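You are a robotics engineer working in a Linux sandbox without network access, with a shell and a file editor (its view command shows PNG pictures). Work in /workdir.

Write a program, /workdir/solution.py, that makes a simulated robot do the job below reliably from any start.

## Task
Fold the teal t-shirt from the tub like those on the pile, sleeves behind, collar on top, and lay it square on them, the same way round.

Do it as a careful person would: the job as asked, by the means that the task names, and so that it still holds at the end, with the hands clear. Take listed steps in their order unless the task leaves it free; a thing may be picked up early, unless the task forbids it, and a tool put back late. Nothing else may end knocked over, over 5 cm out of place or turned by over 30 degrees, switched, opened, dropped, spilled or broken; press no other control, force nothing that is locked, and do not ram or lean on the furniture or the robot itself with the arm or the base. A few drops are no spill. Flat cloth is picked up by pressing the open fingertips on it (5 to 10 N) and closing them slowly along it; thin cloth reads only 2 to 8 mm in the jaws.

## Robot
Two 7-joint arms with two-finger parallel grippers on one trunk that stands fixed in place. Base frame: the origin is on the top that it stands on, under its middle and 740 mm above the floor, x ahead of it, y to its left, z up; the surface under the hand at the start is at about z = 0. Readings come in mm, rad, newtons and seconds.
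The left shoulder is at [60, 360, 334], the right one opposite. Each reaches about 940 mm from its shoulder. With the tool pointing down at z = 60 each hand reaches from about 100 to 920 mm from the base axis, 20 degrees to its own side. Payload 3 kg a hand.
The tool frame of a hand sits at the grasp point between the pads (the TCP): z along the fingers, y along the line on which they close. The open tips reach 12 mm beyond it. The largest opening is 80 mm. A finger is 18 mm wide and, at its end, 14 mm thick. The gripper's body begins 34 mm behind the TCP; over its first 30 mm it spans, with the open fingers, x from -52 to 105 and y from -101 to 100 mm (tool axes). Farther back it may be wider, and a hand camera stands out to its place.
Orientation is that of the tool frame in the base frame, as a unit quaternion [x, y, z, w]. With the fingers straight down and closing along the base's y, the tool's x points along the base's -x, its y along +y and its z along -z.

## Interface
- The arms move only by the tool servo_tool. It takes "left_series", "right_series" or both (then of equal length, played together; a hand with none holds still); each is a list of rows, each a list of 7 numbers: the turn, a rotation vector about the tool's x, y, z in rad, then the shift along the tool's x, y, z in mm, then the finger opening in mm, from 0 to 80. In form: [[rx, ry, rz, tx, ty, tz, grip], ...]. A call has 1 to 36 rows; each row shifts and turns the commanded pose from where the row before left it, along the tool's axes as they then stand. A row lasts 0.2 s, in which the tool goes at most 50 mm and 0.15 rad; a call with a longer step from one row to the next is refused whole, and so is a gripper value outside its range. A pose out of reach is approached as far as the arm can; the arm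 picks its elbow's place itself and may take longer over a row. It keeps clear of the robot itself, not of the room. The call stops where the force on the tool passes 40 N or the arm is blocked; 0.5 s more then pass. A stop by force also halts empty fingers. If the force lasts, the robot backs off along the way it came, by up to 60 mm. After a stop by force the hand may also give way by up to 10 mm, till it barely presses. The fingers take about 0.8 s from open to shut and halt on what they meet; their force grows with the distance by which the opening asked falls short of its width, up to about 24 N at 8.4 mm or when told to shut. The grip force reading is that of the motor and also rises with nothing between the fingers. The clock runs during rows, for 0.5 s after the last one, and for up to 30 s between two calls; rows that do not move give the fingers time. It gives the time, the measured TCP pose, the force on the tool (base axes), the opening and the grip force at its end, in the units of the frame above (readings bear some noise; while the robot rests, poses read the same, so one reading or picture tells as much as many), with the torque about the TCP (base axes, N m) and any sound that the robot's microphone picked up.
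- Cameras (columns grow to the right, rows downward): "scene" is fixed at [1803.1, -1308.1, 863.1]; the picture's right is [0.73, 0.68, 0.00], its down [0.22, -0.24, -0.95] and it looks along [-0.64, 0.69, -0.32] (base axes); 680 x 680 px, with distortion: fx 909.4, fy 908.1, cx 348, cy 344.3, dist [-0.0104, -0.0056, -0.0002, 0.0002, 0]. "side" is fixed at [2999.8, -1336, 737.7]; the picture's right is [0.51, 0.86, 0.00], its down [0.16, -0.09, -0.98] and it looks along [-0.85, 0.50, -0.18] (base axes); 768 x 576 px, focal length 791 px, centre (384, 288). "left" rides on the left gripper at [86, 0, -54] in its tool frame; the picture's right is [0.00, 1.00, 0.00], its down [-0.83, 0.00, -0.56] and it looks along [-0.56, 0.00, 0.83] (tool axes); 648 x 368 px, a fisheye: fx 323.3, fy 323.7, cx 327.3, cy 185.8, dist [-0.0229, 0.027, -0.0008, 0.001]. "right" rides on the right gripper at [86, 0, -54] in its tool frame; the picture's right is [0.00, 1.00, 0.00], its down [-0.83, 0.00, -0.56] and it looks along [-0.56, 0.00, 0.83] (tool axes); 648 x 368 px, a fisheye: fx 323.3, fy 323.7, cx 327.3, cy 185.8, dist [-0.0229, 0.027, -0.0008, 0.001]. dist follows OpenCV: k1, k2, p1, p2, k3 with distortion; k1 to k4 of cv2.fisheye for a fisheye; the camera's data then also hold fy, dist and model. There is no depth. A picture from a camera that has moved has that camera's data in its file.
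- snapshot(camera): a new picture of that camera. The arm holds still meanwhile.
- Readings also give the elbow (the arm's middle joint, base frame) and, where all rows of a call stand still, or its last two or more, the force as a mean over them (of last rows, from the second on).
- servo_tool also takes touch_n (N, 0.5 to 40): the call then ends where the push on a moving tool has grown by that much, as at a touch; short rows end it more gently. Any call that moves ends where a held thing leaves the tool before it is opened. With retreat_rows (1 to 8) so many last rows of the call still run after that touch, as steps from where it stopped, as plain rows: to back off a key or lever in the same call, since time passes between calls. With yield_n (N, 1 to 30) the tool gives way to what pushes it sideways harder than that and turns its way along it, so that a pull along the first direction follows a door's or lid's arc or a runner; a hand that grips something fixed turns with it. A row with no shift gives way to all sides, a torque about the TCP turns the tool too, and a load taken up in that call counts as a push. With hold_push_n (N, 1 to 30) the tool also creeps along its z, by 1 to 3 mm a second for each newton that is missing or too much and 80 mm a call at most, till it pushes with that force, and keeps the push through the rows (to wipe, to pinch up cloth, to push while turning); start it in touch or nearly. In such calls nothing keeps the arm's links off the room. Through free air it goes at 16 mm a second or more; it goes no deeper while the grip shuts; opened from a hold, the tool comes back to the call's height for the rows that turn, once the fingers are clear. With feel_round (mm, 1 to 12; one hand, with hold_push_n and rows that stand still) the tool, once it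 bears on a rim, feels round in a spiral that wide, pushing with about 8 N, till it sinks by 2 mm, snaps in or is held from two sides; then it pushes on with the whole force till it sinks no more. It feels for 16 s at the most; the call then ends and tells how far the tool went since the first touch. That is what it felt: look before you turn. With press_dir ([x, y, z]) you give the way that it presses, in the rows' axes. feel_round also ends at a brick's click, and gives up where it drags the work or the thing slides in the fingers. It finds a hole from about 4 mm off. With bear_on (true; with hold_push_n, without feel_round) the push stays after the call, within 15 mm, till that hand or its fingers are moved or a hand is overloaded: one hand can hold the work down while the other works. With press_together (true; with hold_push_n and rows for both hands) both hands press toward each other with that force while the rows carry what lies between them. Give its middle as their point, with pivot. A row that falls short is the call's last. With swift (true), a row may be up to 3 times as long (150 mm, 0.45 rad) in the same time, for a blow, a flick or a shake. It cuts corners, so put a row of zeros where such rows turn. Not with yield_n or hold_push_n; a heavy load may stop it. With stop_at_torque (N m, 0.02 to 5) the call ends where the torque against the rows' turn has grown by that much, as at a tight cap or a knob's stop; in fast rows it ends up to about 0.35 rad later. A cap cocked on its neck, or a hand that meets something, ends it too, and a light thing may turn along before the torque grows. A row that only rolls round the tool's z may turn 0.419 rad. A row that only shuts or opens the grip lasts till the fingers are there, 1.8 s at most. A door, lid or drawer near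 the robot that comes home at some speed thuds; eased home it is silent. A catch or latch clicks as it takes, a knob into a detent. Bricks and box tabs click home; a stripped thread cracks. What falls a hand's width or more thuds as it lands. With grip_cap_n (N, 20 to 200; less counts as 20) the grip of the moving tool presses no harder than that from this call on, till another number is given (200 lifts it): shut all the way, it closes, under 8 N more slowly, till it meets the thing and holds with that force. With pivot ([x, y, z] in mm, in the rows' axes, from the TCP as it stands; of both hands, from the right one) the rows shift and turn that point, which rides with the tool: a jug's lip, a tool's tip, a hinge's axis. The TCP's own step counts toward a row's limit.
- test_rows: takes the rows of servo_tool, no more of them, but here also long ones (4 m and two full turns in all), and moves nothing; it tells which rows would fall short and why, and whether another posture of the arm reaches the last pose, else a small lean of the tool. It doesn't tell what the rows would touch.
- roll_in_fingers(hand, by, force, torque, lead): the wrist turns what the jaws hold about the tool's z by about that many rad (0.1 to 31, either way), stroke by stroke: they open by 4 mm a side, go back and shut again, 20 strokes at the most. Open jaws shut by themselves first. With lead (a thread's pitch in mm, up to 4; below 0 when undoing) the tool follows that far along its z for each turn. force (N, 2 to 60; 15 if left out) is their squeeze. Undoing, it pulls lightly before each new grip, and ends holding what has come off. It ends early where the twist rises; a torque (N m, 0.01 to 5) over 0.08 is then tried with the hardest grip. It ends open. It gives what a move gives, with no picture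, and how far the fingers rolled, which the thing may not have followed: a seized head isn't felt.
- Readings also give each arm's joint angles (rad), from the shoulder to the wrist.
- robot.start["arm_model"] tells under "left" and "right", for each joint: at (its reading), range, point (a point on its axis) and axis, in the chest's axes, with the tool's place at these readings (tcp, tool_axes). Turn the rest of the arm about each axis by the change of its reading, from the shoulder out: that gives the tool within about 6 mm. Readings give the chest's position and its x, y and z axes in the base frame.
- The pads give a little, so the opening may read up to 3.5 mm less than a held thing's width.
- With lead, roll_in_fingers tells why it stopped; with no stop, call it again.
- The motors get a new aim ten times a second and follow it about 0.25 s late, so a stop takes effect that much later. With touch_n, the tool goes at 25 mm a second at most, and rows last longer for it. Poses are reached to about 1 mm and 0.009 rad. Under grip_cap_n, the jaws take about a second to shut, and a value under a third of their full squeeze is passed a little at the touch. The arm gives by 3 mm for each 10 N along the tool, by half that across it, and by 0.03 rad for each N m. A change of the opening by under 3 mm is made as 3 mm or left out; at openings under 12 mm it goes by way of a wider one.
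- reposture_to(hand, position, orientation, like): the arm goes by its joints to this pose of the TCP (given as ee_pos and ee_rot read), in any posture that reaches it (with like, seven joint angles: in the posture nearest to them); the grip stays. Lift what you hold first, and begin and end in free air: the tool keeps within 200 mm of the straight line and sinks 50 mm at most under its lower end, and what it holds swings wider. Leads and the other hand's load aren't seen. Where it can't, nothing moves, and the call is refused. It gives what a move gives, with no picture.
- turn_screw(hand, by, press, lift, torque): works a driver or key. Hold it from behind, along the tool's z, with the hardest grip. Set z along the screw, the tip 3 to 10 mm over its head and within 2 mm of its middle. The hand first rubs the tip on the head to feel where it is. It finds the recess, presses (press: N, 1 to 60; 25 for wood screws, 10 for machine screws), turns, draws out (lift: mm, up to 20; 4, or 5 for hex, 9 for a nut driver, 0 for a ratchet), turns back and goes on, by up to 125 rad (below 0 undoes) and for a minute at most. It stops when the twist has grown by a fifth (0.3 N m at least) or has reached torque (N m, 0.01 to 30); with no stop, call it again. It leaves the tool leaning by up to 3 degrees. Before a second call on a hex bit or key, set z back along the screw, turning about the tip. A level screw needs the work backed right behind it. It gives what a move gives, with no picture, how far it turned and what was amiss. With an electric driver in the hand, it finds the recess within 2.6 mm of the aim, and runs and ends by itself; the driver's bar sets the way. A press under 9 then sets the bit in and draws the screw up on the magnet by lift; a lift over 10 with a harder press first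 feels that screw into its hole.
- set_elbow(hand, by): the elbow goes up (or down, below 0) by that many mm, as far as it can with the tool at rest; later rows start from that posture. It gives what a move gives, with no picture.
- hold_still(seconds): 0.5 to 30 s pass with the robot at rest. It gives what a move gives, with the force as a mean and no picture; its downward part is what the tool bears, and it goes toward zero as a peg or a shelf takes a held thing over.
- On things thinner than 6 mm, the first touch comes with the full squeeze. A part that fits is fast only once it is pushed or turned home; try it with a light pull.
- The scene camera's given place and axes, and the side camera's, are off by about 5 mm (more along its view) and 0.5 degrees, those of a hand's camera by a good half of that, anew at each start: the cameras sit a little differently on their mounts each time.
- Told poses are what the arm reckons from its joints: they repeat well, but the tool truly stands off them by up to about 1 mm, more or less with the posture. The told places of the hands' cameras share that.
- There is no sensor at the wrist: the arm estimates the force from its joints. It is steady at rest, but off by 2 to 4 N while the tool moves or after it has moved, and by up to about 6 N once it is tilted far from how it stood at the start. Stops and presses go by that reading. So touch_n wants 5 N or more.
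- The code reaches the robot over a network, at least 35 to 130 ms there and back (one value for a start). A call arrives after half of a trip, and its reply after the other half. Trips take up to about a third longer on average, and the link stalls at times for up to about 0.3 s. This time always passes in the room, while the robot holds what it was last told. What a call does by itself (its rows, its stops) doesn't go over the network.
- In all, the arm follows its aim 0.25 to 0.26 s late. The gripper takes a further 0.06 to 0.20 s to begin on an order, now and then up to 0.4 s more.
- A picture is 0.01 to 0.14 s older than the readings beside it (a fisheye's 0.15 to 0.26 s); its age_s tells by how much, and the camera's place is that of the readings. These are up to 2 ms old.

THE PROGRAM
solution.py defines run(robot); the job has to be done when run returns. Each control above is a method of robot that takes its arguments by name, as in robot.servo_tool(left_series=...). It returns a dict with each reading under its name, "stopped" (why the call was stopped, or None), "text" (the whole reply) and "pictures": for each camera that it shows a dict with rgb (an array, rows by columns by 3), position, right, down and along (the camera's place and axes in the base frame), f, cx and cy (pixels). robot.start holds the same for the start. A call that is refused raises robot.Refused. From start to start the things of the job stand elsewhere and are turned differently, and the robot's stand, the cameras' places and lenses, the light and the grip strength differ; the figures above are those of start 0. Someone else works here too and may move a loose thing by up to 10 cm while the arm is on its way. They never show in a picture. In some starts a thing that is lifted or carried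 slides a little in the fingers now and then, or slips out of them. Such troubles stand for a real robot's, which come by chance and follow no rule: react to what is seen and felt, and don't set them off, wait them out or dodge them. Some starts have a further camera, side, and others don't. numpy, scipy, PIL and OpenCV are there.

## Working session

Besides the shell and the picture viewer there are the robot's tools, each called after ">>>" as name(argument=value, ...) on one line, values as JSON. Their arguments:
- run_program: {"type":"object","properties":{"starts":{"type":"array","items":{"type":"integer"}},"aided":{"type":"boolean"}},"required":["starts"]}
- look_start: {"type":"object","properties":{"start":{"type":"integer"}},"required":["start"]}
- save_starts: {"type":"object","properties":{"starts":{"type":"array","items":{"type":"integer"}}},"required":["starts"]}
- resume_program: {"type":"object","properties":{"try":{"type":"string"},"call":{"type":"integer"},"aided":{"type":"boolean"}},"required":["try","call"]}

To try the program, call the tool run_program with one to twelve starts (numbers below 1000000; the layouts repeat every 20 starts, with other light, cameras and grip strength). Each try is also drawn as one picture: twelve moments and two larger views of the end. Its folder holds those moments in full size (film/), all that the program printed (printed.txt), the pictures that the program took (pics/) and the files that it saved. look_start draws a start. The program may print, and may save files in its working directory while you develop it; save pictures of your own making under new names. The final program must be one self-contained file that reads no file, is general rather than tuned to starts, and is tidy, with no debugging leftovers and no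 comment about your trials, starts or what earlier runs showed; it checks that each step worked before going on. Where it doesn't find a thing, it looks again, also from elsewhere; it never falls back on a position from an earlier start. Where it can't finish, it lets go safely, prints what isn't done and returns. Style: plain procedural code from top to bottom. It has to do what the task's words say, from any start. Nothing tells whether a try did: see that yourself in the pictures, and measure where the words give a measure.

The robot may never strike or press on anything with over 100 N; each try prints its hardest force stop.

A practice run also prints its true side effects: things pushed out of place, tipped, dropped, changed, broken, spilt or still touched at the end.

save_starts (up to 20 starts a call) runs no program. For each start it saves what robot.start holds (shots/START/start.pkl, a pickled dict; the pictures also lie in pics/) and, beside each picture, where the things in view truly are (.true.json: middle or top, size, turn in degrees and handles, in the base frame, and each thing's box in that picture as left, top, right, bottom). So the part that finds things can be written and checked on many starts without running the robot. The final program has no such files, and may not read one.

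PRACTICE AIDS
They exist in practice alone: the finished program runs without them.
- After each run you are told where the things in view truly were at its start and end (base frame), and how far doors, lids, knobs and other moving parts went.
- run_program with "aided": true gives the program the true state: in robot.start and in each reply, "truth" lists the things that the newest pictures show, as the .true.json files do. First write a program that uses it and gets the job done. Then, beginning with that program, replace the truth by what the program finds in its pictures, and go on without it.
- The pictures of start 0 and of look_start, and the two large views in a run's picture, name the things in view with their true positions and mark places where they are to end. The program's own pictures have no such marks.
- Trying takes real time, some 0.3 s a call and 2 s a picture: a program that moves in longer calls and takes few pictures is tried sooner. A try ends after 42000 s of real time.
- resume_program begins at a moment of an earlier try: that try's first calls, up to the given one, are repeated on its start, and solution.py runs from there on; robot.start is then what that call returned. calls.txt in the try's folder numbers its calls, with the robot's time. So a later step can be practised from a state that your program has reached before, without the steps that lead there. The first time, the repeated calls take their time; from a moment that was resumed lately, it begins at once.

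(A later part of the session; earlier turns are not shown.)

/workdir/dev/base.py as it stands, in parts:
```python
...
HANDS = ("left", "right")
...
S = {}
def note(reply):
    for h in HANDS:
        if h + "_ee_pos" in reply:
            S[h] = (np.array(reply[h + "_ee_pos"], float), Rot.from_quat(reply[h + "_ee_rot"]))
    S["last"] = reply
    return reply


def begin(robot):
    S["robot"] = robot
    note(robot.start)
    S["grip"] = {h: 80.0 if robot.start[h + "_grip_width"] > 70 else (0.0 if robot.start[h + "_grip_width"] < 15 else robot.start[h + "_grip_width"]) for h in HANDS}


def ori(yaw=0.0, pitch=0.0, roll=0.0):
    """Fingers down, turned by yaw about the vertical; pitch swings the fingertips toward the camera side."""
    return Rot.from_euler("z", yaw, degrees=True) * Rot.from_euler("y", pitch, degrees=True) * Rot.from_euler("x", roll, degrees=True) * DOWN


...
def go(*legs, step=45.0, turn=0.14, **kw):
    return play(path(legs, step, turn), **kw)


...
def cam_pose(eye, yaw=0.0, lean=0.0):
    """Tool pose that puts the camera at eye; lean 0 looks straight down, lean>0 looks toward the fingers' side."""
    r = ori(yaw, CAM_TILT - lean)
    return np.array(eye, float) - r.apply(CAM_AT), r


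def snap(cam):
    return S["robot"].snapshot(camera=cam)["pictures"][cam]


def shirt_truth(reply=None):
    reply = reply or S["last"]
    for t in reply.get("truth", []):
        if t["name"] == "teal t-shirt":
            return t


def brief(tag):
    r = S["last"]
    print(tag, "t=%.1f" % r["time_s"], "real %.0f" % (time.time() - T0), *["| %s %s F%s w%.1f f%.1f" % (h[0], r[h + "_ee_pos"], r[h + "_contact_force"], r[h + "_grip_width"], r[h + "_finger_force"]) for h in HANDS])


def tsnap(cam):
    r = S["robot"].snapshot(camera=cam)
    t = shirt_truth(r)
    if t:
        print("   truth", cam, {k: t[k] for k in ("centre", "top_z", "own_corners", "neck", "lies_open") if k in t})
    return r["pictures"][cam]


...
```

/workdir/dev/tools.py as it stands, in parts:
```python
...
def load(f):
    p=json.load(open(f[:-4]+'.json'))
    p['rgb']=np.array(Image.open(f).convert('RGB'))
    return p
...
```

View /tmp/m.png

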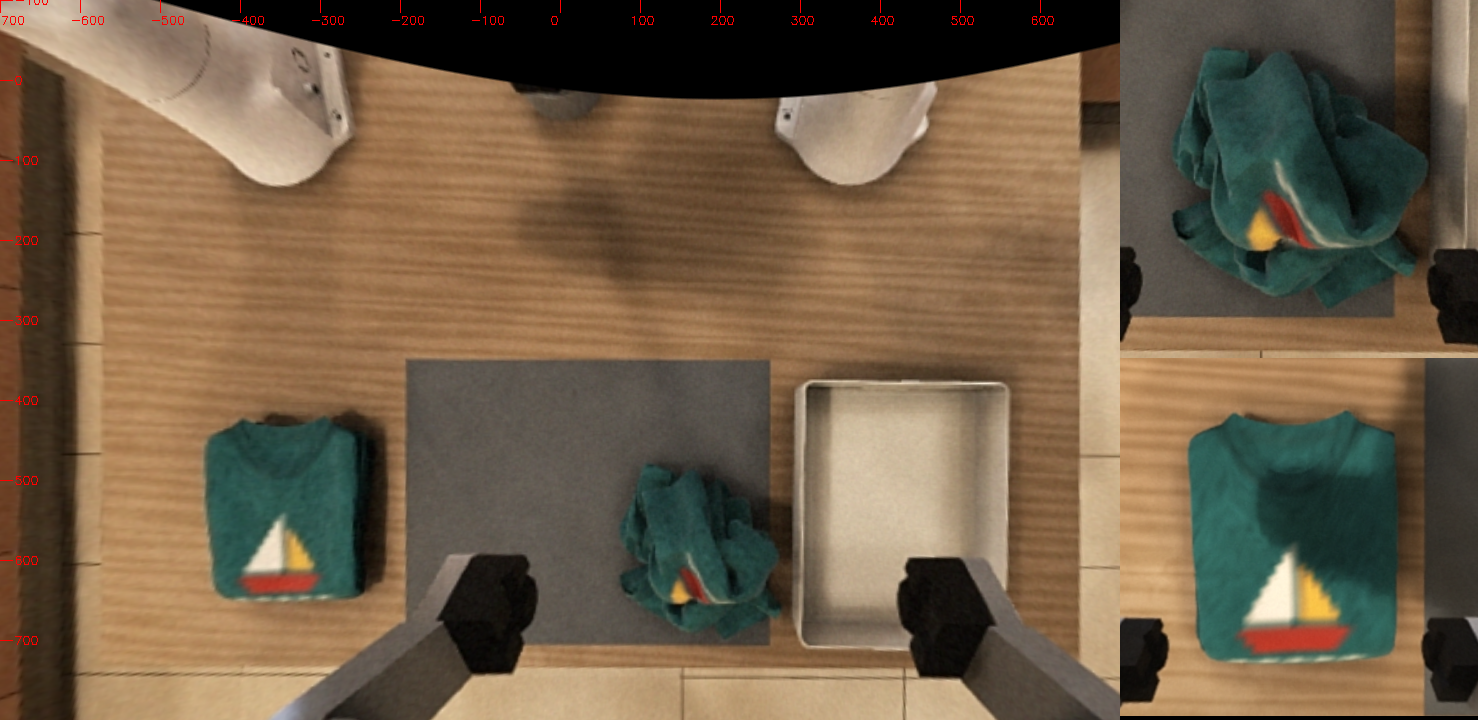

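```bash
cd /workdir; cat >> dev/base.py <<'EOF'


def variant():
    import os
    for i in range(100):
        try:
            os.mkdir("/workdir/dev/lock/%d" % i)
            return i
        except FileExistsError:
            pass
        except OSError as e:
            print("no lock", e)
            return int(S["robot"].start["pictures"]["left"]["age_s"] * 1000) % 12
EOF
cat > dev/e4.py <<'EOF'
SIDE = {"left": 1, "right": -1}


def pinch(spots, w=44, mode="push", depth=12.5):
    go({h: ([*xy, 140], ori(yaw), w) for h, (xy, yaw) in spots.items()}, {h: ([*xy, 35],) for h, (xy, yaw) in spots.items()},
       {h: ([*xy, 19 if mode == "push" else depth],) for h, (xy, yaw) in spots.items()} | {"n": 2})
    brief("above")
    if mode == "push":
        rows = [[0, 0, 0, 0, 0, 0, w]] * 3 + [[0, 0, 0, 0.2 * (-1) ** i, 0, 0, g] for i, g in enumerate([36, 28, 20, 12, 0, 0, 0, 0])]
        try:
            note(S["robot"].servo_tool(**{h + "_series": rows for h in spots}, hold_push_n=7))
        except S["robot"].Refused as e:
            print("refused", e)
            for h in spots:
                note(S["robot"].servo_tool(**{h + "_series": rows}, hold_push_n=7))
    else:
        rows = [[0, 0, 0, 0.2 * (-1) ** i, 0, 0, g] for i, g in enumerate([36, 28, 20, 12, 0, 0, 0, 0])]
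        note(S["robot"].servo_tool(**{h + "_series": rows for h in spots}))
    for h in spots:
        S["grip"][h] = 0
    brief("closed")


def pair(x, y, z, half, n=1, step=45):
    return {h: ([x, y + SIDE[h] * half, z], ori(-90 * SIDE[h])) for h in HANDS} | {"n": n, "step": step}


def look(x=470, y=30):
    go({h: (S[h][0] + [0, 0, 100],) for h in HANDS}, {"left": cam_pose([x, y, 650]), "right": ([400, -380, 350], ori(90))})
    brief("look")
    tsnap("left")
    return shirt_truth()


def stretch(x, y, z, half, most):
    go(pair(x, y, z, half))
    brief("up")
    go(pair(x, y, z, most, step=5), touch_n=5)
    brief("taut")
    return (S["left"][0][1] - S["right"][0][1]) / 2 - 4


def shake(x, y, z, half, kind):
    if kind == 1:
        go(*[pair(x, y, z + dz, half, step=140) for dz in (100, 100, -30, -30, 100, 100, -30, -30, 0)], swift=True)
    if kind == 2:
        go(*[pair(x + dx, y, z, half, step=140) for dx in (80, 80, -50, -80, -80, 50, 80, 80, -50, -80, -80, 0)], swift=True)
    brief("shaken")


def lay(y, half, L, kind, xe=250):
    if kind == 0:
        go(pair(690, y, L + 10, half), pair(xe + 90, y, 70, half, step=35), pair(xe, y, 22, half, step=30))
    if kind == 1:
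        go(pair(800, y, L + 30, half), pair(800, y, 70, half), pair(xe + 60, y, 50, half, step=40), pair(xe, y, 22, half, step=30))
    if kind == 2:
        z = L + 30
        go(pair(380, y, z, half))
        go(*[pair(x, y, zz, half, step=149) for x, zz in ((500, z), (640, z + 20), (700, z - 20), (680, z - 160), (600, z - 280), (500, 80))], pair(xe + 60, y, 50, half, step=50), pair(xe, y, 22, half, step=30), swift=True)
    brief("laid")
    go({h: (None, None, 40) for h in HANDS})
    brief("open")


def run(robot):
    begin(robot)
    v = variant()
    lay_kind, shake_kind, mode = v % 3, (v // 3) % 3, "push" if v % 2 else "pos"
    print("VARIANT", v, "lay", lay_kind, "shake", shake_kind, mode)
    t = shirt_truth()
    a, b = np.array(t["own_corners"][2][:2]), np.array(t["own_corners"][3][:2])
    d = (b - a) / np.linalg.norm(b - a)
    yaw = np.degrees(np.arctan2(d[1], d[0])) + 70
    go({"left": ([480, 420, 330],)})
    pinch({"right": (a + 3 * d, yaw)}, mode="push")
    go({"right": (S["right"][0] + [0, 0, 40],)}, {"right": ([*(a + [-70, -130]), 70], ori(90)), "left": cam_pose([500, 200, 450])})
    tsnap("left")
    t = shirt_truth()
    b = np.array(t["own_corners"][3][:2])
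    pinch({"left": (b - 8 * d, -90)}, mode="push")
    go({"left": (S["left"][0] + [0, 0, 60],)})
    half = stretch(520, 30, 400, 170, 260)
    tsnap("scene")
    shake(520, 30, 400, half, shake_kind)
    tsnap("scene")
    lay(30, half, 330, lay_kind, 300)
    t = look()
    c = np.array(t["own_corners"])[:, :2]
    hem = c[:2] if c[0, 1] > c[1, 1] else c[1::-1]
    u = (hem[0] - hem[1]) / np.linalg.norm(hem[0] - hem[1])
    n = np.array([-u[1], u[0]])
    if n @ (np.array(t["centre"][:2]) - hem[0]) < 0:
        n = -n
    if np.linalg.norm(hem[0] - hem[1]) < 200:
        print("hem too short")
        return
    ang = np.degrees(np.arctan2(u[1], u[0])) - 90
    go({"left": ([*hem[0], 300], ori(-90)), "right": ([*hem[1], 300], ori(90))})
    pinch({"left": (hem[0] - 14 * u + 10 * n, ang - 90), "right": (hem[1] + 14 * u + 10 * n, ang + 90)}, mode=mode)
    snap("left"); snap("right")
    go({h: (S[h][0] + [0, 0, 50],) for h in HANDS})
    half = stretch(520, 30, 500, 115, 170)
    shake(520, 30, 500, half, shake_kind)
    tsnap("scene")
    lay(30, half, 450, lay_kind, 220)
    look()
EOF
cat dev/base.py dev/e4.py > solution.py; rm -rf dev/lock; mkdir -m 777 dev/lock
cat > dev/mock.py <<'EOF'
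"""Kinematic stand-in for the robot: catches crashes and over-long rows before a slow run."""
import pickle,json,sys,numpy as np,importlib.util
from scipy.spatial.transform import Rotation as Rot
class Refused(Exception): pass
class Mock:
    Refused=Refused
    def __init__(s,n,truth=None):
        s.start=pickle.load(open(f'/workdir/shots/{n}/start.pkl','rb'))
        s.start['truth']=json.load(open(f'/workdir/shots/{n}/pics/000_scene.true.json'))['things']
        s.st={k:v for k,v in s.start.items() if k!='pictures'}; s.hook=None
    def servo_tool(s,left_series=None,right_series=None,swift=False,**kw):
        k=3 if swift else 1
        if left_series and right_series: assert len(left_series)==len(right_series)
        for h,rows in (('left',left_series),('right',right_series)):
            if not rows: continue
            assert 1<=len(rows)<=36
            json.dumps(rows)
            p=np.array(s.st[h+'_ee_pos'],float); r=Rot.from_quat(s.st[h+'_ee_rot'])
            for w in rows:
                assert np.linalg.norm(w[3:6])<=50*k and np.linalg.norm(w[:3])<=(0.419 if abs(w[0])+abs(w[1])<1e-9 and k==1 else 0.15*k) and 0<=w[6]<=80,w
                p=p+r.apply(w[3:6]); r=r*Rot.from_rotvec(w[:3])
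            s.st[h+'_ee_pos']=p.round(1).tolist(); s.st[h+'_ee_rot']=r.as_quat().tolist(); s.st[h+'_grip_width']=max(rows[-1][6],2.5)
        s.st['time_s']+=0.5+0.2*len(left_series or right_series)
        return dict(s.st,pictures={})
    def snapshot(s,camera):
        if s.hook: return s.hook(s,camera)
        return dict(s.st,pictures={camera:s.start['pictures'][camera]})
if __name__=='__main__':
    for i in range(int(sys.argv[2])):
        sp=importlib.util.spec_from_file_location('sol','/workdir/solution.py'); m=importlib.util.module_from_spec(sp); sp.loader.exec_module(m)
        r=Mock(int(sys.argv[1]))
        def hook(s,c):
            if s.st['time_s']>25: s.st['truth']=[dict(name='teal t-shirt',centre=[450,30,3],own_corners=[[600,170,1],[600,-110,1],[300,250,1],[300,-190,1]],neck=[250,30,1])]
            return dict(s.st,pictures={c:s.start['pictures'][c]})
        r.hook=hook
        m.run(r)
EOF
python3 dev/mock.py 13 12 | grep -E "VARIANT|look|Error|short" | cut -c1-60 | tail -8;  rm -rf dev/lock; mkdir -m 777 dev/lock
```

```text
look t=32.2 real 0 | l [510.6, 30.0, 556.9] F[0.0, 0.0, 0.0]
hem too short
VARIANT 10 lay 1 shake 0 pos
look t=33.8 real 0 | l [510.6, 30.0, 556.9] F[0.0, 0.0, 0.0]
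hem too short
VARIANT 11 lay 2 shake 0 push
look t=31.7 real 0 | l [510.6, 30.0, 556.9] F[0.0, 0.0, 0.0]
hem too short
```

```bash
cd /workdir; sed -i 's/    r = S\["robot"\].snapshot(camera=cam)/    r = S["robot"].snapshot(camera=cam); S["last"] = {**S["last"], **r}/' dev/base.py; cat dev/base.py dev/e4.py > solution.py; python3 dev/mock.py 13 12 | grep -E "VARIANT|look|Error|short" | cut -c1-60 | tail -5;  rm -rf dev/lock; mkdir -m 777 dev/lock
```

```text
look t=33.8 real 0 | l [510.6, 30.0, 556.9] F[0.0, 0.0, 0.0]
look t=58.9 real 0 | l [510.6, 30.0, 556.9] F[0.0, 0.0, 0.0]
VARIANT 11 lay 2 shake 0 push
look t=31.7 real 0 | l [510.6, 30.0, 556.9] F[0.0, 0.0, 0.0]
look t=54.9 real 0 | l [510.6, 30.0, 556.9] F[0.0, 0.0, 0.0]
```

>>> run_program(starts=[1,7,9,10,13,15,18,21,33,35,38,30], aided=true)

```text
start 1: the program ran to its end; ended at 65 s after 31 calls; force stops 0; side effects: child tee is still touched; picture: runs/005_start1/film.png
truly, at the start (base frame, mm): teal t-shirt middle [571.0, 138.0, 31.0], its own corners (two of the hem, then the upper outer ends) [[573.0, 172.0, 8.0], [557.0, 150.0, 1.0], [470.0, 115.0, 1.0], [674.0, 126.0, 2.0]], the middle of its top edge [571.0, 90.0, 2.0], 21% lying open; folded teal t-shirt middle [534.0, -325.0, 31.0], turned 91.0 degrees; white washing tub middle [539.0, 431.0, 35.0], turned 92.0 degrees; folded teal t-shirt middle [535.0, -328.0, 10.0], turned 89.0 degrees
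truly, at the end (base frame, mm): teal t-shirt middle [402.0, -27.0, 7.0], its own corners (two of the hem, then the upper outer ends) [[235.0, 141.0, 9.0], [210.0, -94.0, 37.0], [519.0, -197.0, 9.0], [525.0, 180.0, 20.0]], the middle of its top edge [589.0, -43.0, 3.0], 77% lying open; red tray middle [360.0, -90.0, -172.0], turned 90.0 degrees; caddy divider middle [512.0, 148.0, -147.0], turned 90.0 degrees; cream drip tray middle [480.0, 200.0, -174.0], turned 90.0 degrees; caddy divider middle [512.0, 108.0, -147.0], turned 90.0 degrees; caddy grid middle [515.0, 205.0, -169.0], turned 90.0 degrees; pump housing middle [335.0, -157.0, -294.0], turned 90.0 degrees; fill valve body middle [520.0, -160.0, -142.0], turned 90.0 degrees; new diaphragm middle [525.0, -10.0, -172.0], turned 90.0 degrees; flat screen middle [325.0, 210.0, -316.0], turned 90.0 degrees; folded teal t-shirt middle [534.0, -325.0, 31.0], turned 91.0 degrees; caddy grid middle [515.0, 283.0, -169.0], turned 90.0 degrees; white spares tray middle [525.0, -10.0, -179.0], turned 90.0 degrees; folded teal t-shirt middle [535.0, -328.0, 10.0], turned 89.0 degrees; clamp ring middle [395.0, -30.0, -325.0], turned 90.0 degrees; fine filter middle [445.0, 165.0, -306.0], turned 90.0 degrees
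 w4.2 f35.8
   truth scene {'centre': [514.0, -3.0, 316.0], 'top_z': 405.0, 'own_corners': [[500.0, 93.0, 124.0], [520.0, -75.0, 206.0], [495.0, -174.0, 381.0], [522.0, 241.0, 392.0]], 'neck': [534.0, 32.0, 272.0], 'lies_open': 0.16}
laid t=35.5 real 1563 | l [300.2, 236.1, 22.6] F[0.2, -2.7, 1.1] w3.4 f9.3 | r [301.2, -176.6, 23.9] F[1.9, 3.7, 3.3] w4.2 f36.3
open t=37.1 real 1639 | l [299.6, 236.3, 22.6] F[0.7, 0.3, 0.3] w40.3 f0.2 | r [301.1, -177.0, 24.1] F[0.0, -0.1, 0.3] w40.3 f0.2
look t=38.2 real 1678 | l [299.5, 236.6, 50.6] F[1.0, -2.2, -0.4] w40.3 f0.0 | r [299.8, -176.5, 55.3] F[-0.5, 0.2, -0.7] w40.3 f0.0
   truth left {'centre': [368.0, -19.0, 8.0], 'top_z': 33.0, 'own_corners': [[550.0, 106.0, 2.0], [492.0, -116.0, 15.0], [320.0, -170.0, 1.0], [293.0, 228.0, 14.0]], 'neck': [421.0, 12.0, 6.0], 'lies_open': 0.54}
above t=42.7 real 1711 | l [536.9, 95.5, 18.9] F[1.0, 1.3, 1.4] w44.5 f0.2 | r [486.3, -99.3, 19.4] F[0.2, -0.4, 1.4] w44.1 f0.0
closed t=51.3 real 2041 | l [537.5, 95.0, 14.8] F[-0.2, 1.7, 7.0] w3.8 f11.5 | r [487.2, -99.0, 15.2] F[-1.0, 0.3, 6.2] w4.2 f36.3
up t=55.0 real 2171 | l [518.9, 144.3, 500.9] F[1.7, -3.7, -0.5] w3.8 f11.5 | r [518.3, -83.3, 501.2] F[-1.2, 3.9, -1.6] w4.2 f36.1
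stopped: stopped in row 4 (right hand): the force on the tool changed by as much as was asked; the commanded pose now lies on the row's line, as far along as the tool got
taut t=56.4 real 2200 | l [518.5, 149.6, 502.2] F[1.1, -5.3, -0.1] w3.4 f11.1 | r [518.5, -88.9, 502.1] F[-0.4, 4.5, -1.1] w4.2 f35.8
shaken t=56.4 real 2200 | l [518.5, 149.6, 502.2] F[1.1, -5.3, -0.1] w3.4 f11.1 | r [518.5, -88.9, 502.1] F[-0.4, 4.5, -1.1] w4.2 f35.8
   truth scene {'centre': [514.0, -25.0, 303.0], 'top_z': 517.0, 'own_corners': [[520.0, 160.0, 494.0], [525.0, -96.0, 511.0], [503.0, -195.0, 184.0], [542.0, 119.0, 158.0]], 'neck': [527.0, -26.0, 118.0], 'lies_open': 0.13}
laid t=62.2 real 2335 | l [221.7, 148.8, 23.2] F[0.9, -3.3, 0.9] w3.4 f11.8 | r [222.4, -86.2, 21.7] F[0.0, 2.9, 1.5] w4.2 f36.3
open t=63.9 real 2374 | l [221.6, 148.6, 23.5] F[0.9, 1.6, 0.6] w39.5 f0.0 | r [222.8, -86.1, 21.5] F[0.0, -0.6, 0.0] w39.9 f0.0
look t=64.8 real 2393 | l [220.5, 150.2, 50.6] F[0.2, -0.1, -0.5] w39.5 f0.0 | r [220.4, -88.2, 53.4] F[-0.3, 0.7, -1.6] w39.9 f0.0
   truth left {'centre': [402.0, -27.0, 7.0], 'top_z': 48.0, 'own_corners': [[235.0, 141.0, 9.0], [210.0, -94.0, 37.0], [519.0, -197.0, 9.0], [525.0, 180.0, 20.0]], 'neck': [589.0, -43.0, 3.0], 'lies_open': 0.77}

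start 7: the program ran to its end; ended at 60 s after 29 calls; force stops 0; side effects: none; picture: runs/005_start7/film.png
truly, at the start (base frame, mm): teal t-shirt middle [498.0, 132.0, 31.0], its own corners (two of the hem, then the upper outer ends) [[491.0, 166.0, 8.0], [481.0, 141.0, 1.0], [405.0, 86.0, 1.0], [601.0, 146.0, 2.0]], the middle of its top edge [510.0, 86.0, 2.0], 21% lying open; white washing tub middle [547.0, 417.0, 35.0], turned 90.0 degrees; folded teal t-shirt middle [534.0, -325.0, 31.0], turned 91.0 degrees; folded teal t-shirt middle [535.0, -328.0, 10.0], turned 89.0 degrees; cutlery caddy middle [530.0, 470.0, -145.0], turned 90.0 degrees; teaspoon cup middle [420.0, 470.0, -142.0], turned 90.0 degrees
truly, at the end (base frame, mm): teal t-shirt middle [399.0, -15.0, 8.0], its own corners (two of the hem, then the upper outer ends) [[238.0, 134.0, 17.0], [203.0, -94.0, 28.0], [435.0, -168.0, 1.0], [460.0, 138.0, 1.0]], the middle of its top edge [584.0, -24.0, 12.0], 68% lying open; caddy handle middle [420.0, 200.0, -146.0], turned 90.0 degrees; red tray middle [360.0, -90.0, -172.0], turned 90.0 degrees; caddy divider middle [512.0, 148.0, -147.0], turned 90.0 degrees; cream drip tray middle [480.0, 200.0, -174.0], turned 90.0 degrees; caddy divider middle [512.0, 108.0, -147.0], turned 90.0 degrees; yellow tea towel middle [69.0, 384.0, -163.0], its own corners [[162.0, 303.0, -180.0], [173.0, 444.0, -180.0], [-16.0, 488.0, -180.0], [-44.0, 327.0, -180.0]], 26% lying open; grey towel dish middle [69.0, 385.0, -155.0], turned 80.0 degrees; caddy grid middle [515.0, 205.0, -169.0], turned 90.0 degrees; fill valve body middle [520.0, -160.0, -142.0], turned 90.0 degrees; pump housing middle [335.0, -157.0, -294.0],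 turned 90.0 degrees; inlet sleeve middle [315.0, -30.0, -311.0], turned 90.0 degrees; flat screen middle [325.0, 210.0, -316.0], turned 90.0 degrees; new diaphragm middle [525.0, -10.0, -172.0], turned 90.0 degrees; caddy grid middle [515.0, 283.0, -169.0], turned 90.0 degrees; white spares tray middle [525.0, -10.0, -179.0], turned 90.0 degrees
 w4.2 f21.9
   truth scene {'centre': [514.0, -3.0, 312.0], 'top_z': 405.0, 'own_corners': [[503.0, 82.0, 113.0], [517.0, -81.0, 210.0], [495.0, -170.0, 376.0], [522.0, 232.0, 385.0]], 'neck': [534.0, 32.0, 260.0], 'lies_open': 0.16}
laid t=33.6 real 1328 | l [297.2, 224.7, 23.6] F[1.8, -1.9, 2.8] w4.4 f7.1 | r [296.8, -166.0, 24.9] F[0.7, 1.2, 4.3] w4.2 f22.2
open t=34.8 real 1376 | l [297.8, 225.7, 23.4] F[0.6, -0.4, 0.4] w40.3 f0.0 | r [296.8, -166.9, 23.7] F[0.0, -1.5, 3.8] w40.1 f0.0
look t=35.8 real 1411 | l [297.8, 224.8, 52.0] F[0.4, -0.4, 0.1] w40.3 f0.0 | r [296.6, -166.7, 56.7] F[-1.1, 0.3, 3.4] w40.1 f0.0
   truth left {'centre': [367.0, -8.0, 8.0], 'top_z': 33.0, 'own_corners': [[553.0, 95.0, 18.0], [470.0, -106.0, 15.0], [319.0, -165.0, 1.0], [296.0, 239.0, 17.0]], 'neck': [425.0, 25.0, 6.0], 'lies_open': 0.51}
above t=41.3 real 1454 | l [540.2, 85.2, 18.6] F[0.2, -0.5, 0.5] w44.3 f0.0 | r [466.1, -89.4, 18.7] F[-0.5, 0.6, 2.6] w44.3 f0.0
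closed t=46.3 real 1626 | l [540.4, 84.5, 15.9] F[-1.9, 0.2, 8.1] w3.8 f22.5 | r [466.3, -89.2, 16.6] F[0.3, -3.3, 7.3] w4.6 f22.1
up t=50.1 real 1768 | l [519.3, 141.2, 500.4] F[-0.1, -6.4, -0.6] w3.8 f22.7 | r [519.3, -84.3, 501.4] F[-1.2, 5.9, 1.6] w4.6 f21.7
stopped: stopped in row 3 (left hand): the force on the tool changed by as much as was asked; the commanded pose now lies on the row's line, as far along as the tool got
taut t=51.4 real 1812 | l [518.6, 143.3, 500.4] F[-0.2, -6.9, -0.9] w3.8 f21.9 | r [518.7, -87.0, 502.3] F[-1.6, 4.4, 0.7] w4.6 f22.1
shaken t=51.4 real 1812 | l [518.6, 143.3, 500.4] F[-0.2, -6.9, -0.9] w3.8 f21.9 | r [518.7, -87.0, 502.3] F[-1.6, 4.4, 0.7] w4.6 f22.1
   truth scene {'centre': [513.0, -18.0, 301.0], 'top_z': 515.0, 'own_corners': [[519.0, 163.0, 493.0], [526.0, -98.0, 514.0], [502.0, -210.0, 180.0], [467.0, 124.0, 158.0]], 'neck': [543.0, -16.0, 117.0], 'lies_open': 0.13}
laid t=57.2 real 2018 | l [224.0, 146.1, 21.6] F[1.7, -6.0, 1.9] w3.8 f21.9 | r [224.1, -82.3, 21.5] F[2.7, 4.1, 7.0] w4.6 f21.8
open t=59.3 real 2093 | l [224.9, 144.7, 21.9] F[0.1, -0.7, 0.3] w39.7 f0.0 | r [225.4, -80.6, 23.3] F[-0.2, -0.2, 2.6] w39.7 f0.0
look t=60.1 real 2117 | l [223.0, 146.7, 45.8] F[0.0, -0.9, -1.3] w39.7 f0.0 | r [221.1, -84.9, 52.6] F[0.4, -0.7, 1.4] w39.7 f0.1
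   truth left {'centre': [399.0, -15.0, 8.0], 'top_z': 34.0, 'own_corners': [[238.0, 134.0, 17.0], [203.0, -94.0, 27.0], [435.0, -168.0, 1.0], [460.0, 138.0, 1.0]], 'neck': [584.0, -24.0, 12.0], 'lies_open': 0.68}

start 9: the program ran to its end; ended at 70 s after 31 calls; force stops 0; side effects: none; picture: runs/005_start9/film.png
truly, at the start (base frame, mm): teal t-shirt middle [506.0, 125.0, 31.0], its own corners (two of the hem, then the upper outer ends) [[491.0, 156.0, 8.0], [487.0, 129.0, 1.0], [427.0, 57.0, 1.0], [602.0, 163.0, 2.0]], the middle of its top edge [528.0, 83.0, 2.0], 22% lying open; folded teal t-shirt middle [534.0, -325.0, 31.0], turned 91.0 degrees; folded teal t-shirt middle [535.0, -328.0, 10.0], turned 89.0 degrees; white washing tub middle [554.0, 403.0, 35.0], turned 89.0 degrees
truly, at the end (base frame, mm): teal t-shirt middle [402.0, -3.0, 6.0], its own corners (two of the hem, then the upper outer ends) [[221.0, 140.0, 21.0], [193.0, -109.0, 26.0], [504.0, -196.0, 6.0], [511.0, 228.0, 12.0]], the middle of its top edge [597.0, -6.0, 2.0], 79% lying open; dishwasher sump middle [140.0, 60.0, -157.0], turned 90.0 degrees; red tray middle [360.0, -90.0, -172.0], turned 90.0 degrees; caddy handle middle [420.0, 200.0, -146.0], turned 90.0 degrees; yellow tea towel middle [166.0, 415.0, -163.0], its own corners [[257.0, 332.0, -180.0], [271.0, 473.0, -180.0], [83.0, 520.0, -180.0], [52.0, 360.0, -180.0]], 26% lying open; grey towel dish middle [166.0, 415.0, -155.0], turned 78.0 degrees; cream drip tray middle [480.0, 200.0, -174.0], turned 90.0 degrees; caddy divider middle [512.0, 148.0, -147.0], turned 90.0 degrees; caddy divider middle [512.0, 108.0, -147.0], turned 90.0 degrees; caddy grid middle [515.0,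 205.0, -169.0], turned 90.0 degrees; fill valve body middle [520.0, -160.0, -142.0], turned 90.0 degrees; pump housing middle [335.0, -157.0, -294.0], turned 90.0 degrees; inlet sleeve middle [315.0, -30.0, -311.0], turned 90.0 degrees; folded teal t-shirt middle [534.0, -325.0, 31.0], turned 91.0 degrees; flat screen middle [325.0, 210.0, -316.0], turned 90.0 degrees; new diaphragm middle [525.0, -10.0, -172.0], turned 90.0 degrees
.0] w6.0 f10.4
   truth scene {'centre': [513.0, -2.0, 317.0], 'top_z': 406.0, 'own_corners': [[501.0, 89.0, 122.0], [524.0, -103.0, 204.0], [509.0, -169.0, 375.0], [521.0, 243.0, 386.0]], 'neck': [519.0, 34.0, 271.0], 'lies_open': 0.15}
laid t=41.0 real 1610 | l [297.1, 235.2, 23.6] F[-0.7, -4.0, -0.5] w4.4 f5.3 | r [301.0, -176.7, 23.6] F[2.4, 3.3, 3.5] w6.2 f11.3
open t=43.4 real 1703 | l [297.1, 235.2, 23.6] F[-0.2, -1.2, -0.7] w40.4 f0.0 | r [300.8, -176.9, 23.7] F[1.9, 0.5, 0.9] w40.0 f0.1
look t=44.6 real 1742 | l [297.0, 234.9, 50.5] F[-1.0, -0.6, -2.2] w40.4 f0.0 | r [299.7, -178.0, 55.8] F[0.8, 0.4, 0.2] w40.0 f0.1
   truth left {'centre': [365.0, -2.0, 8.0], 'top_z': 33.0, 'own_corners': [[558.0, 110.0, 2.0], [483.0, -130.0, 16.0], [307.0, -158.0, 1.0], [296.0, 250.0, 15.0]], 'neck': [414.0, 31.0, 6.0], 'lies_open': 0.55}
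above t=48.5 real 1777 | l [545.7, 99.5, 14.0] F[0.2, -0.7, 2.1] w44.2 f0.1 | r [478.4, -114.2, 15.7] F[-0.1, -0.4, 5.5] w44.2 f0.4
closed t=56.4 real 2049 | l [545.4, 99.0, 14.0] F[-1.5, -0.3, 5.7] w4.0 f9.8 | r [478.3, -113.3, 15.8] F[-0.6, 1.6, 7.5] w6.2 f9.5
up t=60.6 real 2198 | l [519.3, 144.6, 500.2] F[0.2, -0.2, -2.1] w3.8 f9.6 | r [518.2, -83.7, 500.5] F[1.2, 1.7, -1.6] w4.8 f24.0
stopped: stopped in row 5 (left hand): the force on the tool changed by as much as was asked; the commanded pose now lies on the row's line, as far along as the tool got
taut t=62.1 real 2227 | l [519.4, 155.9, 499.6] F[-0.7, -4.5, -2.3] w3.8 f9.7 | r [518.3, -94.3, 500.1] F[0.9, 3.9, 0.2] w4.8 f23.8
shaken t=62.1 real 2227 | l [519.4, 155.9, 499.6] F[-0.7, -4.5, -2.3] w3.8 f9.7 | r [518.3, -94.3, 500.1] F[0.9, 3.9, 0.2] w4.8 f23.8
   truth scene {'centre': [513.0, 2.0, 295.0], 'top_z': 516.0, 'own_corners': [[520.0, 170.0, 491.0], [524.0, -107.0, 514.0], [517.0, -136.0, 174.0], [542.0, 159.0, 155.0]], 'neck': [510.0, 4.0, 104.0], 'lies_open': 0.11}
laid t=67.8 real 2355 | l [219.5, 151.1, 24.1] F[0.3, -2.5, -1.2] w3.8 f9.0 | r [220.7, -92.7, 22.9] F[1.9, 2.6, 0.4] w5.0 f25.0
open t=69.0 real 2380 | l [219.3, 151.7, 23.1] F[0.9, 0.0, -1.8] w39.8 f0.0 | r [220.4, -93.3, 21.7] F[1.0, 0.8, -1.5] w39.8 f0.0
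look t=70.1 real 2401 | l [219.1, 151.8, 50.8] F[-0.3, -1.6, -1.6] w39.8 f0.0 | r [220.7, -93.3, 55.2] F[2.0, 0.4, -0.6] w40.0 f0.0
   truth left {'centre': [402.0, -3.0, 6.0], 'top_z': 40.0, 'own_corners': [[221.0, 140.0, 21.0], [193.0, -109.0, 26.0], [504.0, -196.0, 6.0], [511.0, 228.0, 12.0]], 'neck': [597.0, -6.0, 2.0], 'lies_open': 0.79}

start 10: the program ran to its end; ended at 61 s after 29 calls; force stops 0; side effects: none; picture: runs/005_start10/film.png
truly, at the start (base frame, mm): teal t-shirt middle [512.0, 125.0, 30.0], its own corners (two of the hem, then the upper outer ends) [[507.0, 159.0, 8.0], [496.0, 135.0, 1.0], [417.0, 83.0, 1.0], [616.0, 134.0, 2.0]], the middle of its top edge [522.0, 79.0, 2.0], 22% lying open; white washing tub middle [540.0, 410.0, 35.0], turned 90.0 degrees; folded teal t-shirt middle [534.0, -325.0, 31.0], turned 91.0 degrees; folded teal t-shirt middle [535.0, -328.0, 10.0], turned 89.0 degrees; cutlery caddy middle [530.0, 470.0, -145.0], turned 90.0 degrees; teaspoon cup middle [420.0, 470.0, -142.0], turned 90.0 degrees
truly, at the end (base frame, mm): teal t-shirt middle [717.0, -77.0, 26.0], its own corners (two of the hem, then the upper outer ends) [[712.0, 93.0, 4.0], [661.0, -101.0, 37.0], [680.0, -169.0, 1.0], [703.0, 67.0, 1.0]], the middle of its top edge [694.0, -106.0, 2.0], 18% lying open
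 f39.3
   truth scene {'centre': [512.0, 1.0, 317.0], 'top_z': 405.0, 'own_corners': [[502.0, 96.0, 127.0], [518.0, -78.0, 207.0], [495.0, -174.0, 380.0], [519.0, 241.0, 385.0]], 'neck': [529.0, 36.0, 269.0], 'lies_open': 0.15}
laid t=35.1 real 1341 | l [299.5, 234.3, 23.9] F[0.9, -1.7, 1.4] w3.4 f39.2 | r [303.4, -172.9, 23.1] F[1.9, 1.9, 3.9] w3.9 f39.0
open t=37.6 real 1423 | l [298.4, 234.6, 22.9] F[-1.3, 1.6, 1.4] w40.3 f0.0 | r [303.4, -173.5, 23.1] F[1.2, -1.2, 0.5] w40.0 f0.0
look t=38.6 real 1443 | l [298.7, 235.2, 52.0] F[-0.3, 1.7, 1.0] w40.3 f0.2 | r [301.5, -176.1, 55.1] F[1.0, 0.1, -1.0] w40.0 f0.0
   truth left {'centre': [364.0, 29.0, 7.0], 'top_z': 33.0, 'own_corners': [[562.0, 133.0, 2.0], [476.0, -68.0, 10.0], [301.0, -131.0, 1.0], [304.0, 268.0, 12.0]], 'neck': [422.0, 63.0, 7.0], 'lies_open': 0.56}
above t=42.9 real 1477 | l [548.0, 125.0, 14.0] F[-1.6, 3.3, 18.6] w44.7 f1.2 | r [473.1, -50.9, 15.5] F[-0.1, -0.8, 4.0] w43.9 f0.0
closed t=51.4 real 1768 | l [548.1, 124.7, 14.4] F[-0.3, 1.7, 7.9] w3.6 f14.7 | r [473.6, -50.7, 15.4] F[1.9, -1.1, 5.6] w4.4 f28.3
up t=55.2 real 1907 | l [518.0, 140.0, 500.7] F[0.3, -5.6, 0.1] w3.4 f15.3 | r [520.7, -82.8, 501.2] F[-0.1, 5.6, 0.1] w4.4 f27.4
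stopped: stopped in row 4 (right hand): the force on the tool changed by as much as was asked; the commanded pose now lies on the row's line, as far along as the tool got
taut t=56.5 real 1944 | l [517.7, 143.3, 500.8] F[-0.2, -6.1, 1.0] w3.4 f14.6 | r [519.9, -86.2, 502.1] F[1.0, 6.2, -0.3] w4.4 f28.0
shaken t=56.5 real 1944 | l [517.7, 143.3, 500.8] F[-0.2, -6.1, 1.0] w3.4 f14.6 | r [519.9, -86.2, 502.1] F[1.0, 6.2, -0.3] w4.4 f28.0
   truth scene {'centre': [517.0, -32.0, 309.0], 'top_z': 511.0, 'own_corners': [[518.0, 153.0, 496.0], [521.0, -96.0, 504.0], [487.0, -140.0, 171.0], [548.0, 98.0, 165.0]], 'neck': [509.0, -45.0, 127.0], 'lies_open': 0.12}
laid t=58.4 real 2014 | l [719.9, 142.7, 488.1] F[-0.8, -4.6, 1.9] w3.4 f15.1 | r [714.8, -84.6, 486.0] F[-1.1, 4.1, 0.4] w4.4 f27.7
open t=60.0 real 2069 | l [719.4, 143.1, 487.4] F[0.6, 1.9, 0.1] w40.6 f0.1 | r [715.4, -84.8, 485.6] F[0.0, -0.3, -0.1] w40.3 f0.0
look t=61.0 real 2102 | l [720.4, 144.7, 512.6] F[-0.4, 1.4, 0.4] w40.6 f0.1 | r [714.4, -85.2, 486.5] F[0.3, -0.6, -0.3] w40.3 f0.1
   truth left {'centre': [717.0, -77.0, 26.0], 'top_z': 99.0, 'own_corners': [[712.0, 93.0, 4.0], [661.0, -101.0, 36.0], [680.0, -169.0, 1.0], [703.0, 67.0, 1.0]], 'neck': [694.0, -106.0, 2.0], 'lies_open': 0.18}

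start 13: the program ran to its end; ended at 73 s after 33 calls; force stops 0; side effects: none; picture: runs/005_start13/film.png
truly, at the start (base frame, mm): teal t-shirt middle [493.0, 148.0, 31.0], its own corners (two of the hem, then the upper outer ends) [[489.0, 182.0, 8.0], [477.0, 158.0, 1.0], [397.0, 109.0, 1.0], [597.0, 155.0, 2.0]], the middle of its top edge [502.0, 102.0, 2.0], 21% lying open; white washing tub middle [533.0, 410.0, 35.0], turned 90.0 degrees; folded teal t-shirt middle [534.0, -325.0, 31.0], turned 91.0 degrees; folded teal t-shirt middle [535.0, -328.0, 10.0], turned 89.0 degrees
truly, at the end (base frame, mm): teal t-shirt middle [407.0, -1.0, 5.0], its own corners (two of the hem, then the upper outer ends) [[204.0, 135.0, 21.0], [218.0, -99.0, 32.0], [513.0, -226.0, 4.0], [514.0, 219.0, 17.0]], the middle of its top edge [601.0, 4.0, 3.0], 88% lying open; caddy handle middle [420.0, 200.0, -146.0], turned 90.0 degrees; dishwasher sump middle [140.0, 60.0, -157.0], turned 90.0 degrees; red tray middle [360.0, -90.0, -172.0], turned 90.0 degrees; folded teal t-shirt middle [534.0, -325.0, 31.0], turned 91.0 degrees; folded teal t-shirt middle [535.0, -328.0, 10.0], turned 89.0 degrees; caddy divider middle [512.0, 148.0, -147.0], turned 90.0 degrees; grey towel dish middle [136.0, 388.0, -155.0], turned 104.0 degrees; caddy divider middle [512.0, 108.0, -147.0], turned 90.0 degrees; cream drip tray middle [480.0, 200.0, -174.0], turned 90.0 degrees; white washing tub middle [533.0, 410.0, 35.0], turned 90.0 degrees; fill valve body middle [520.0, -160.0, -142.0], turned 90.0 degrees; caddy grid middle [515.0, 205.0, -169.0], turned 90.0 degrees; caddy grid middle [515.0, 283.0, -169.0], turned 90.0 degrees; white spares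 tray middle [525.0, -10.0, -179.0], turned 90.0 degrees
.7] w4.4 f26.9
   truth scene {'centre': [535.0, -2.0, 314.0], 'top_z': 407.0, 'own_corners': [[607.0, 92.0, 134.0], [575.0, -136.0, 208.0], [502.0, -171.0, 377.0], [522.0, 231.0, 385.0]], 'neck': [549.0, 34.0, 262.0], 'lies_open': 0.23}
laid t=37.3 real 1457 | l [298.1, 228.2, 23.3] F[0.9, -1.4, -0.8] w4.6 f6.8 | r [299.0, -169.6, 23.6] F[0.4, 3.4, 3.0] w4.6 f27.4
open t=38.7 real 1513 | l [297.9, 228.3, 22.5] F[-1.8, 0.7, -0.7] w39.6 f0.0 | r [298.2, -170.2, 23.2] F[-0.8, 0.9, 1.6] w40.3 f0.1
look t=39.7 real 1550 | l [298.2, 228.5, 50.8] F[-2.7, 0.0, -0.3] w39.6 f0.0 | r [298.4, -170.3, 56.1] F[0.6, 1.5, -0.3] w40.6 f0.1
   truth left {'centre': [368.0, -12.0, 8.0], 'top_z': 32.0, 'own_corners': [[553.0, 110.0, 3.0], [489.0, -137.0, 13.0], [314.0, -170.0, 1.0], [297.0, 223.0, 17.0]], 'neck': [422.0, 23.0, 6.0], 'lies_open': 0.54}
above t=45.0 real 1616 | l [540.6, 98.9, 14.6] F[-1.0, 1.7, 4.6] w43.6 f0.1 | r [483.9, -121.0, 15.6] F[1.3, 1.7, 8.1] w43.4 f0.2
closed t=53.5 real 1858 | l [540.4, 98.6, 14.8] F[-1.7, 1.3, 6.5] w3.8 f7.8 | r [483.6, -120.4, 15.8] F[-0.7, 0.9, 8.3] w5.0 f26.9
up t=57.6 real 1998 | l [522.2, 142.5, 500.9] F[0.0, -0.4, -0.6] w3.7 f7.7 | r [519.2, -84.3, 499.6] F[0.5, 2.5, -1.6] w4.8 f27.2
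stopped: stopped in row 6 (right hand): the force on the tool changed by as much as was asked; the commanded pose now lies on the row's line, as far along as the tool got
taut t=59.4 real 2053 | l [521.4, 159.2, 500.4] F[-0.5, -4.3, -1.2] w3.6 f8.0 | r [518.9, -100.4, 500.7] F[0.1, 6.8, -0.8] w4.8 f26.8
shaken t=62.7 real 2158 | l [518.9, 155.9, 500.8] F[-3.1, -1.4, 1.0] w3.6 f7.8 | r [519.4, -95.6, 499.7] F[-0.1, 4.7, -1.2] w4.9 f26.7
   truth scene {'centre': [548.0, 3.0, 291.0], 'top_z': 515.0, 'own_corners': [[521.0, 168.0, 486.0], [524.0, -99.0, 512.0], [561.0, -164.0, 165.0], [615.0, 131.0, 166.0]], 'neck': [575.0, 8.0, 99.0], 'lies_open': 0.17}
laid t=68.6 real 2298 | l [220.1, 157.8, 24.4] F[0.7, -1.8, -0.1] w3.7 f7.8 | r [221.2, -96.0, 22.6] F[0.5, 3.1, 0.3] w4.9 f27.6
open t=69.8 real 2324 | l [219.1, 158.7, 22.8] F[-0.8, 0.2, 0.6] w39.7 f0.2 | r [220.9, -96.2, 22.6] F[0.1, 2.6, -0.1] w39.8 f0.1
look t=72.8 real 2378 | l [233.0, 152.3, 143.7] F[-1.9, 1.1, 0.0] w39.7 f0.1 | r [235.1, -119.9, 141.1] F[-0.6, 2.4, -0.5] w39.8 f0.0
   truth left {'centre': [407.0, -1.0, 5.0], 'top_z': 37.0, 'own_corners': [[204.0, 135.0, 21.0], [218.0, -99.0, 32.0], [513.0, -226.0, 4.0], [514.0, 219.0, 17.0]], 'neck': [601.0, 4.0, 3.0], 'lies_open': 0.88}

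start 15: the program ran to its end; ended at 68 s after 33 calls; force stops 0; side effects: none; picture: runs/005_start15/film.png
truly, at the start (base frame, mm): teal t-shirt middle [554.0, 156.0, 31.0], its own corners (two of the hem, then the upper outer ends) [[549.0, 190.0, 8.0], [538.0, 166.0, 1.0], [459.0, 115.0, 1.0], [658.0, 165.0, 2.0]], the middle of its top edge [564.0, 110.0, 2.0], 22% lying open; white washing tub middle [540.0, 410.0, 35.0], turned 90.0 degrees; folded teal t-shirt middle [534.0, -325.0, 31.0], turned 91.0 degrees; folded teal t-shirt middle [535.0, -328.0, 10.0], turned 89.0 degrees; cutlery caddy middle [530.0, 470.0, -145.0], turned 90.0 degrees
truly, at the end (base frame, mm): teal t-shirt middle [400.0, -13.0, 7.0], its own corners (two of the hem, then the upper outer ends) [[208.0, 135.0, 21.0], [210.0, -95.0, 28.0], [506.0, -200.0, 5.0], [504.0, 139.0, 1.0]], the middle of its top edge [587.0, -25.0, 2.0], 77% lying open; folded teal t-shirt middle [534.0, -325.0, 31.0], turned 91.0 degrees; yellow tea towel middle [106.0, 460.0, -163.0], its own corners [[220.0, 415.0, -180.0], [183.0, 552.0, -180.0], [-10.0, 530.0, -180.0], [20.0, 368.0, -180.0]], 27% lying open; grey towel dish middle [105.0, 461.0, -155.0], turned 99.0 degrees; folded teal t-shirt middle [535.0, -328.0, 10.0], turned 89.0 degrees; second lead tray middle [85.0, 225.0, -329.0], turned 90.0 degrees; white washing tub middle [540.0, 410.0, 35.0], turned 90.0 degrees; first lead tray middle [85.0, -15.0, -329.0], turned 90.0 degrees; fine filter middle [445.0, 165.0, -306.0], turned 90.0 degrees; teaspoon cup middle [420.0, 470.0, -142.0], turned 90.0 degrees; short spray arm middle [420.0, 82.0, -320.0], turned 180.0 degrees; blue filter tray middle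 [420.0, 170.0, -329.0], turned 90.0 degrees; green housing tray middle [420.0, -115.0, -327.0], turned 90.0 degrees
3.6 f26.2
   truth scene {'centre': [517.0, 1.0, 307.0], 'top_z': 403.0, 'own_corners': [[499.0, 92.0, 108.0], [527.0, -118.0, 194.0], [501.0, -167.0, 374.0], [521.0, 230.0, 387.0]], 'neck': [533.0, 39.0, 254.0], 'lies_open': 0.15}
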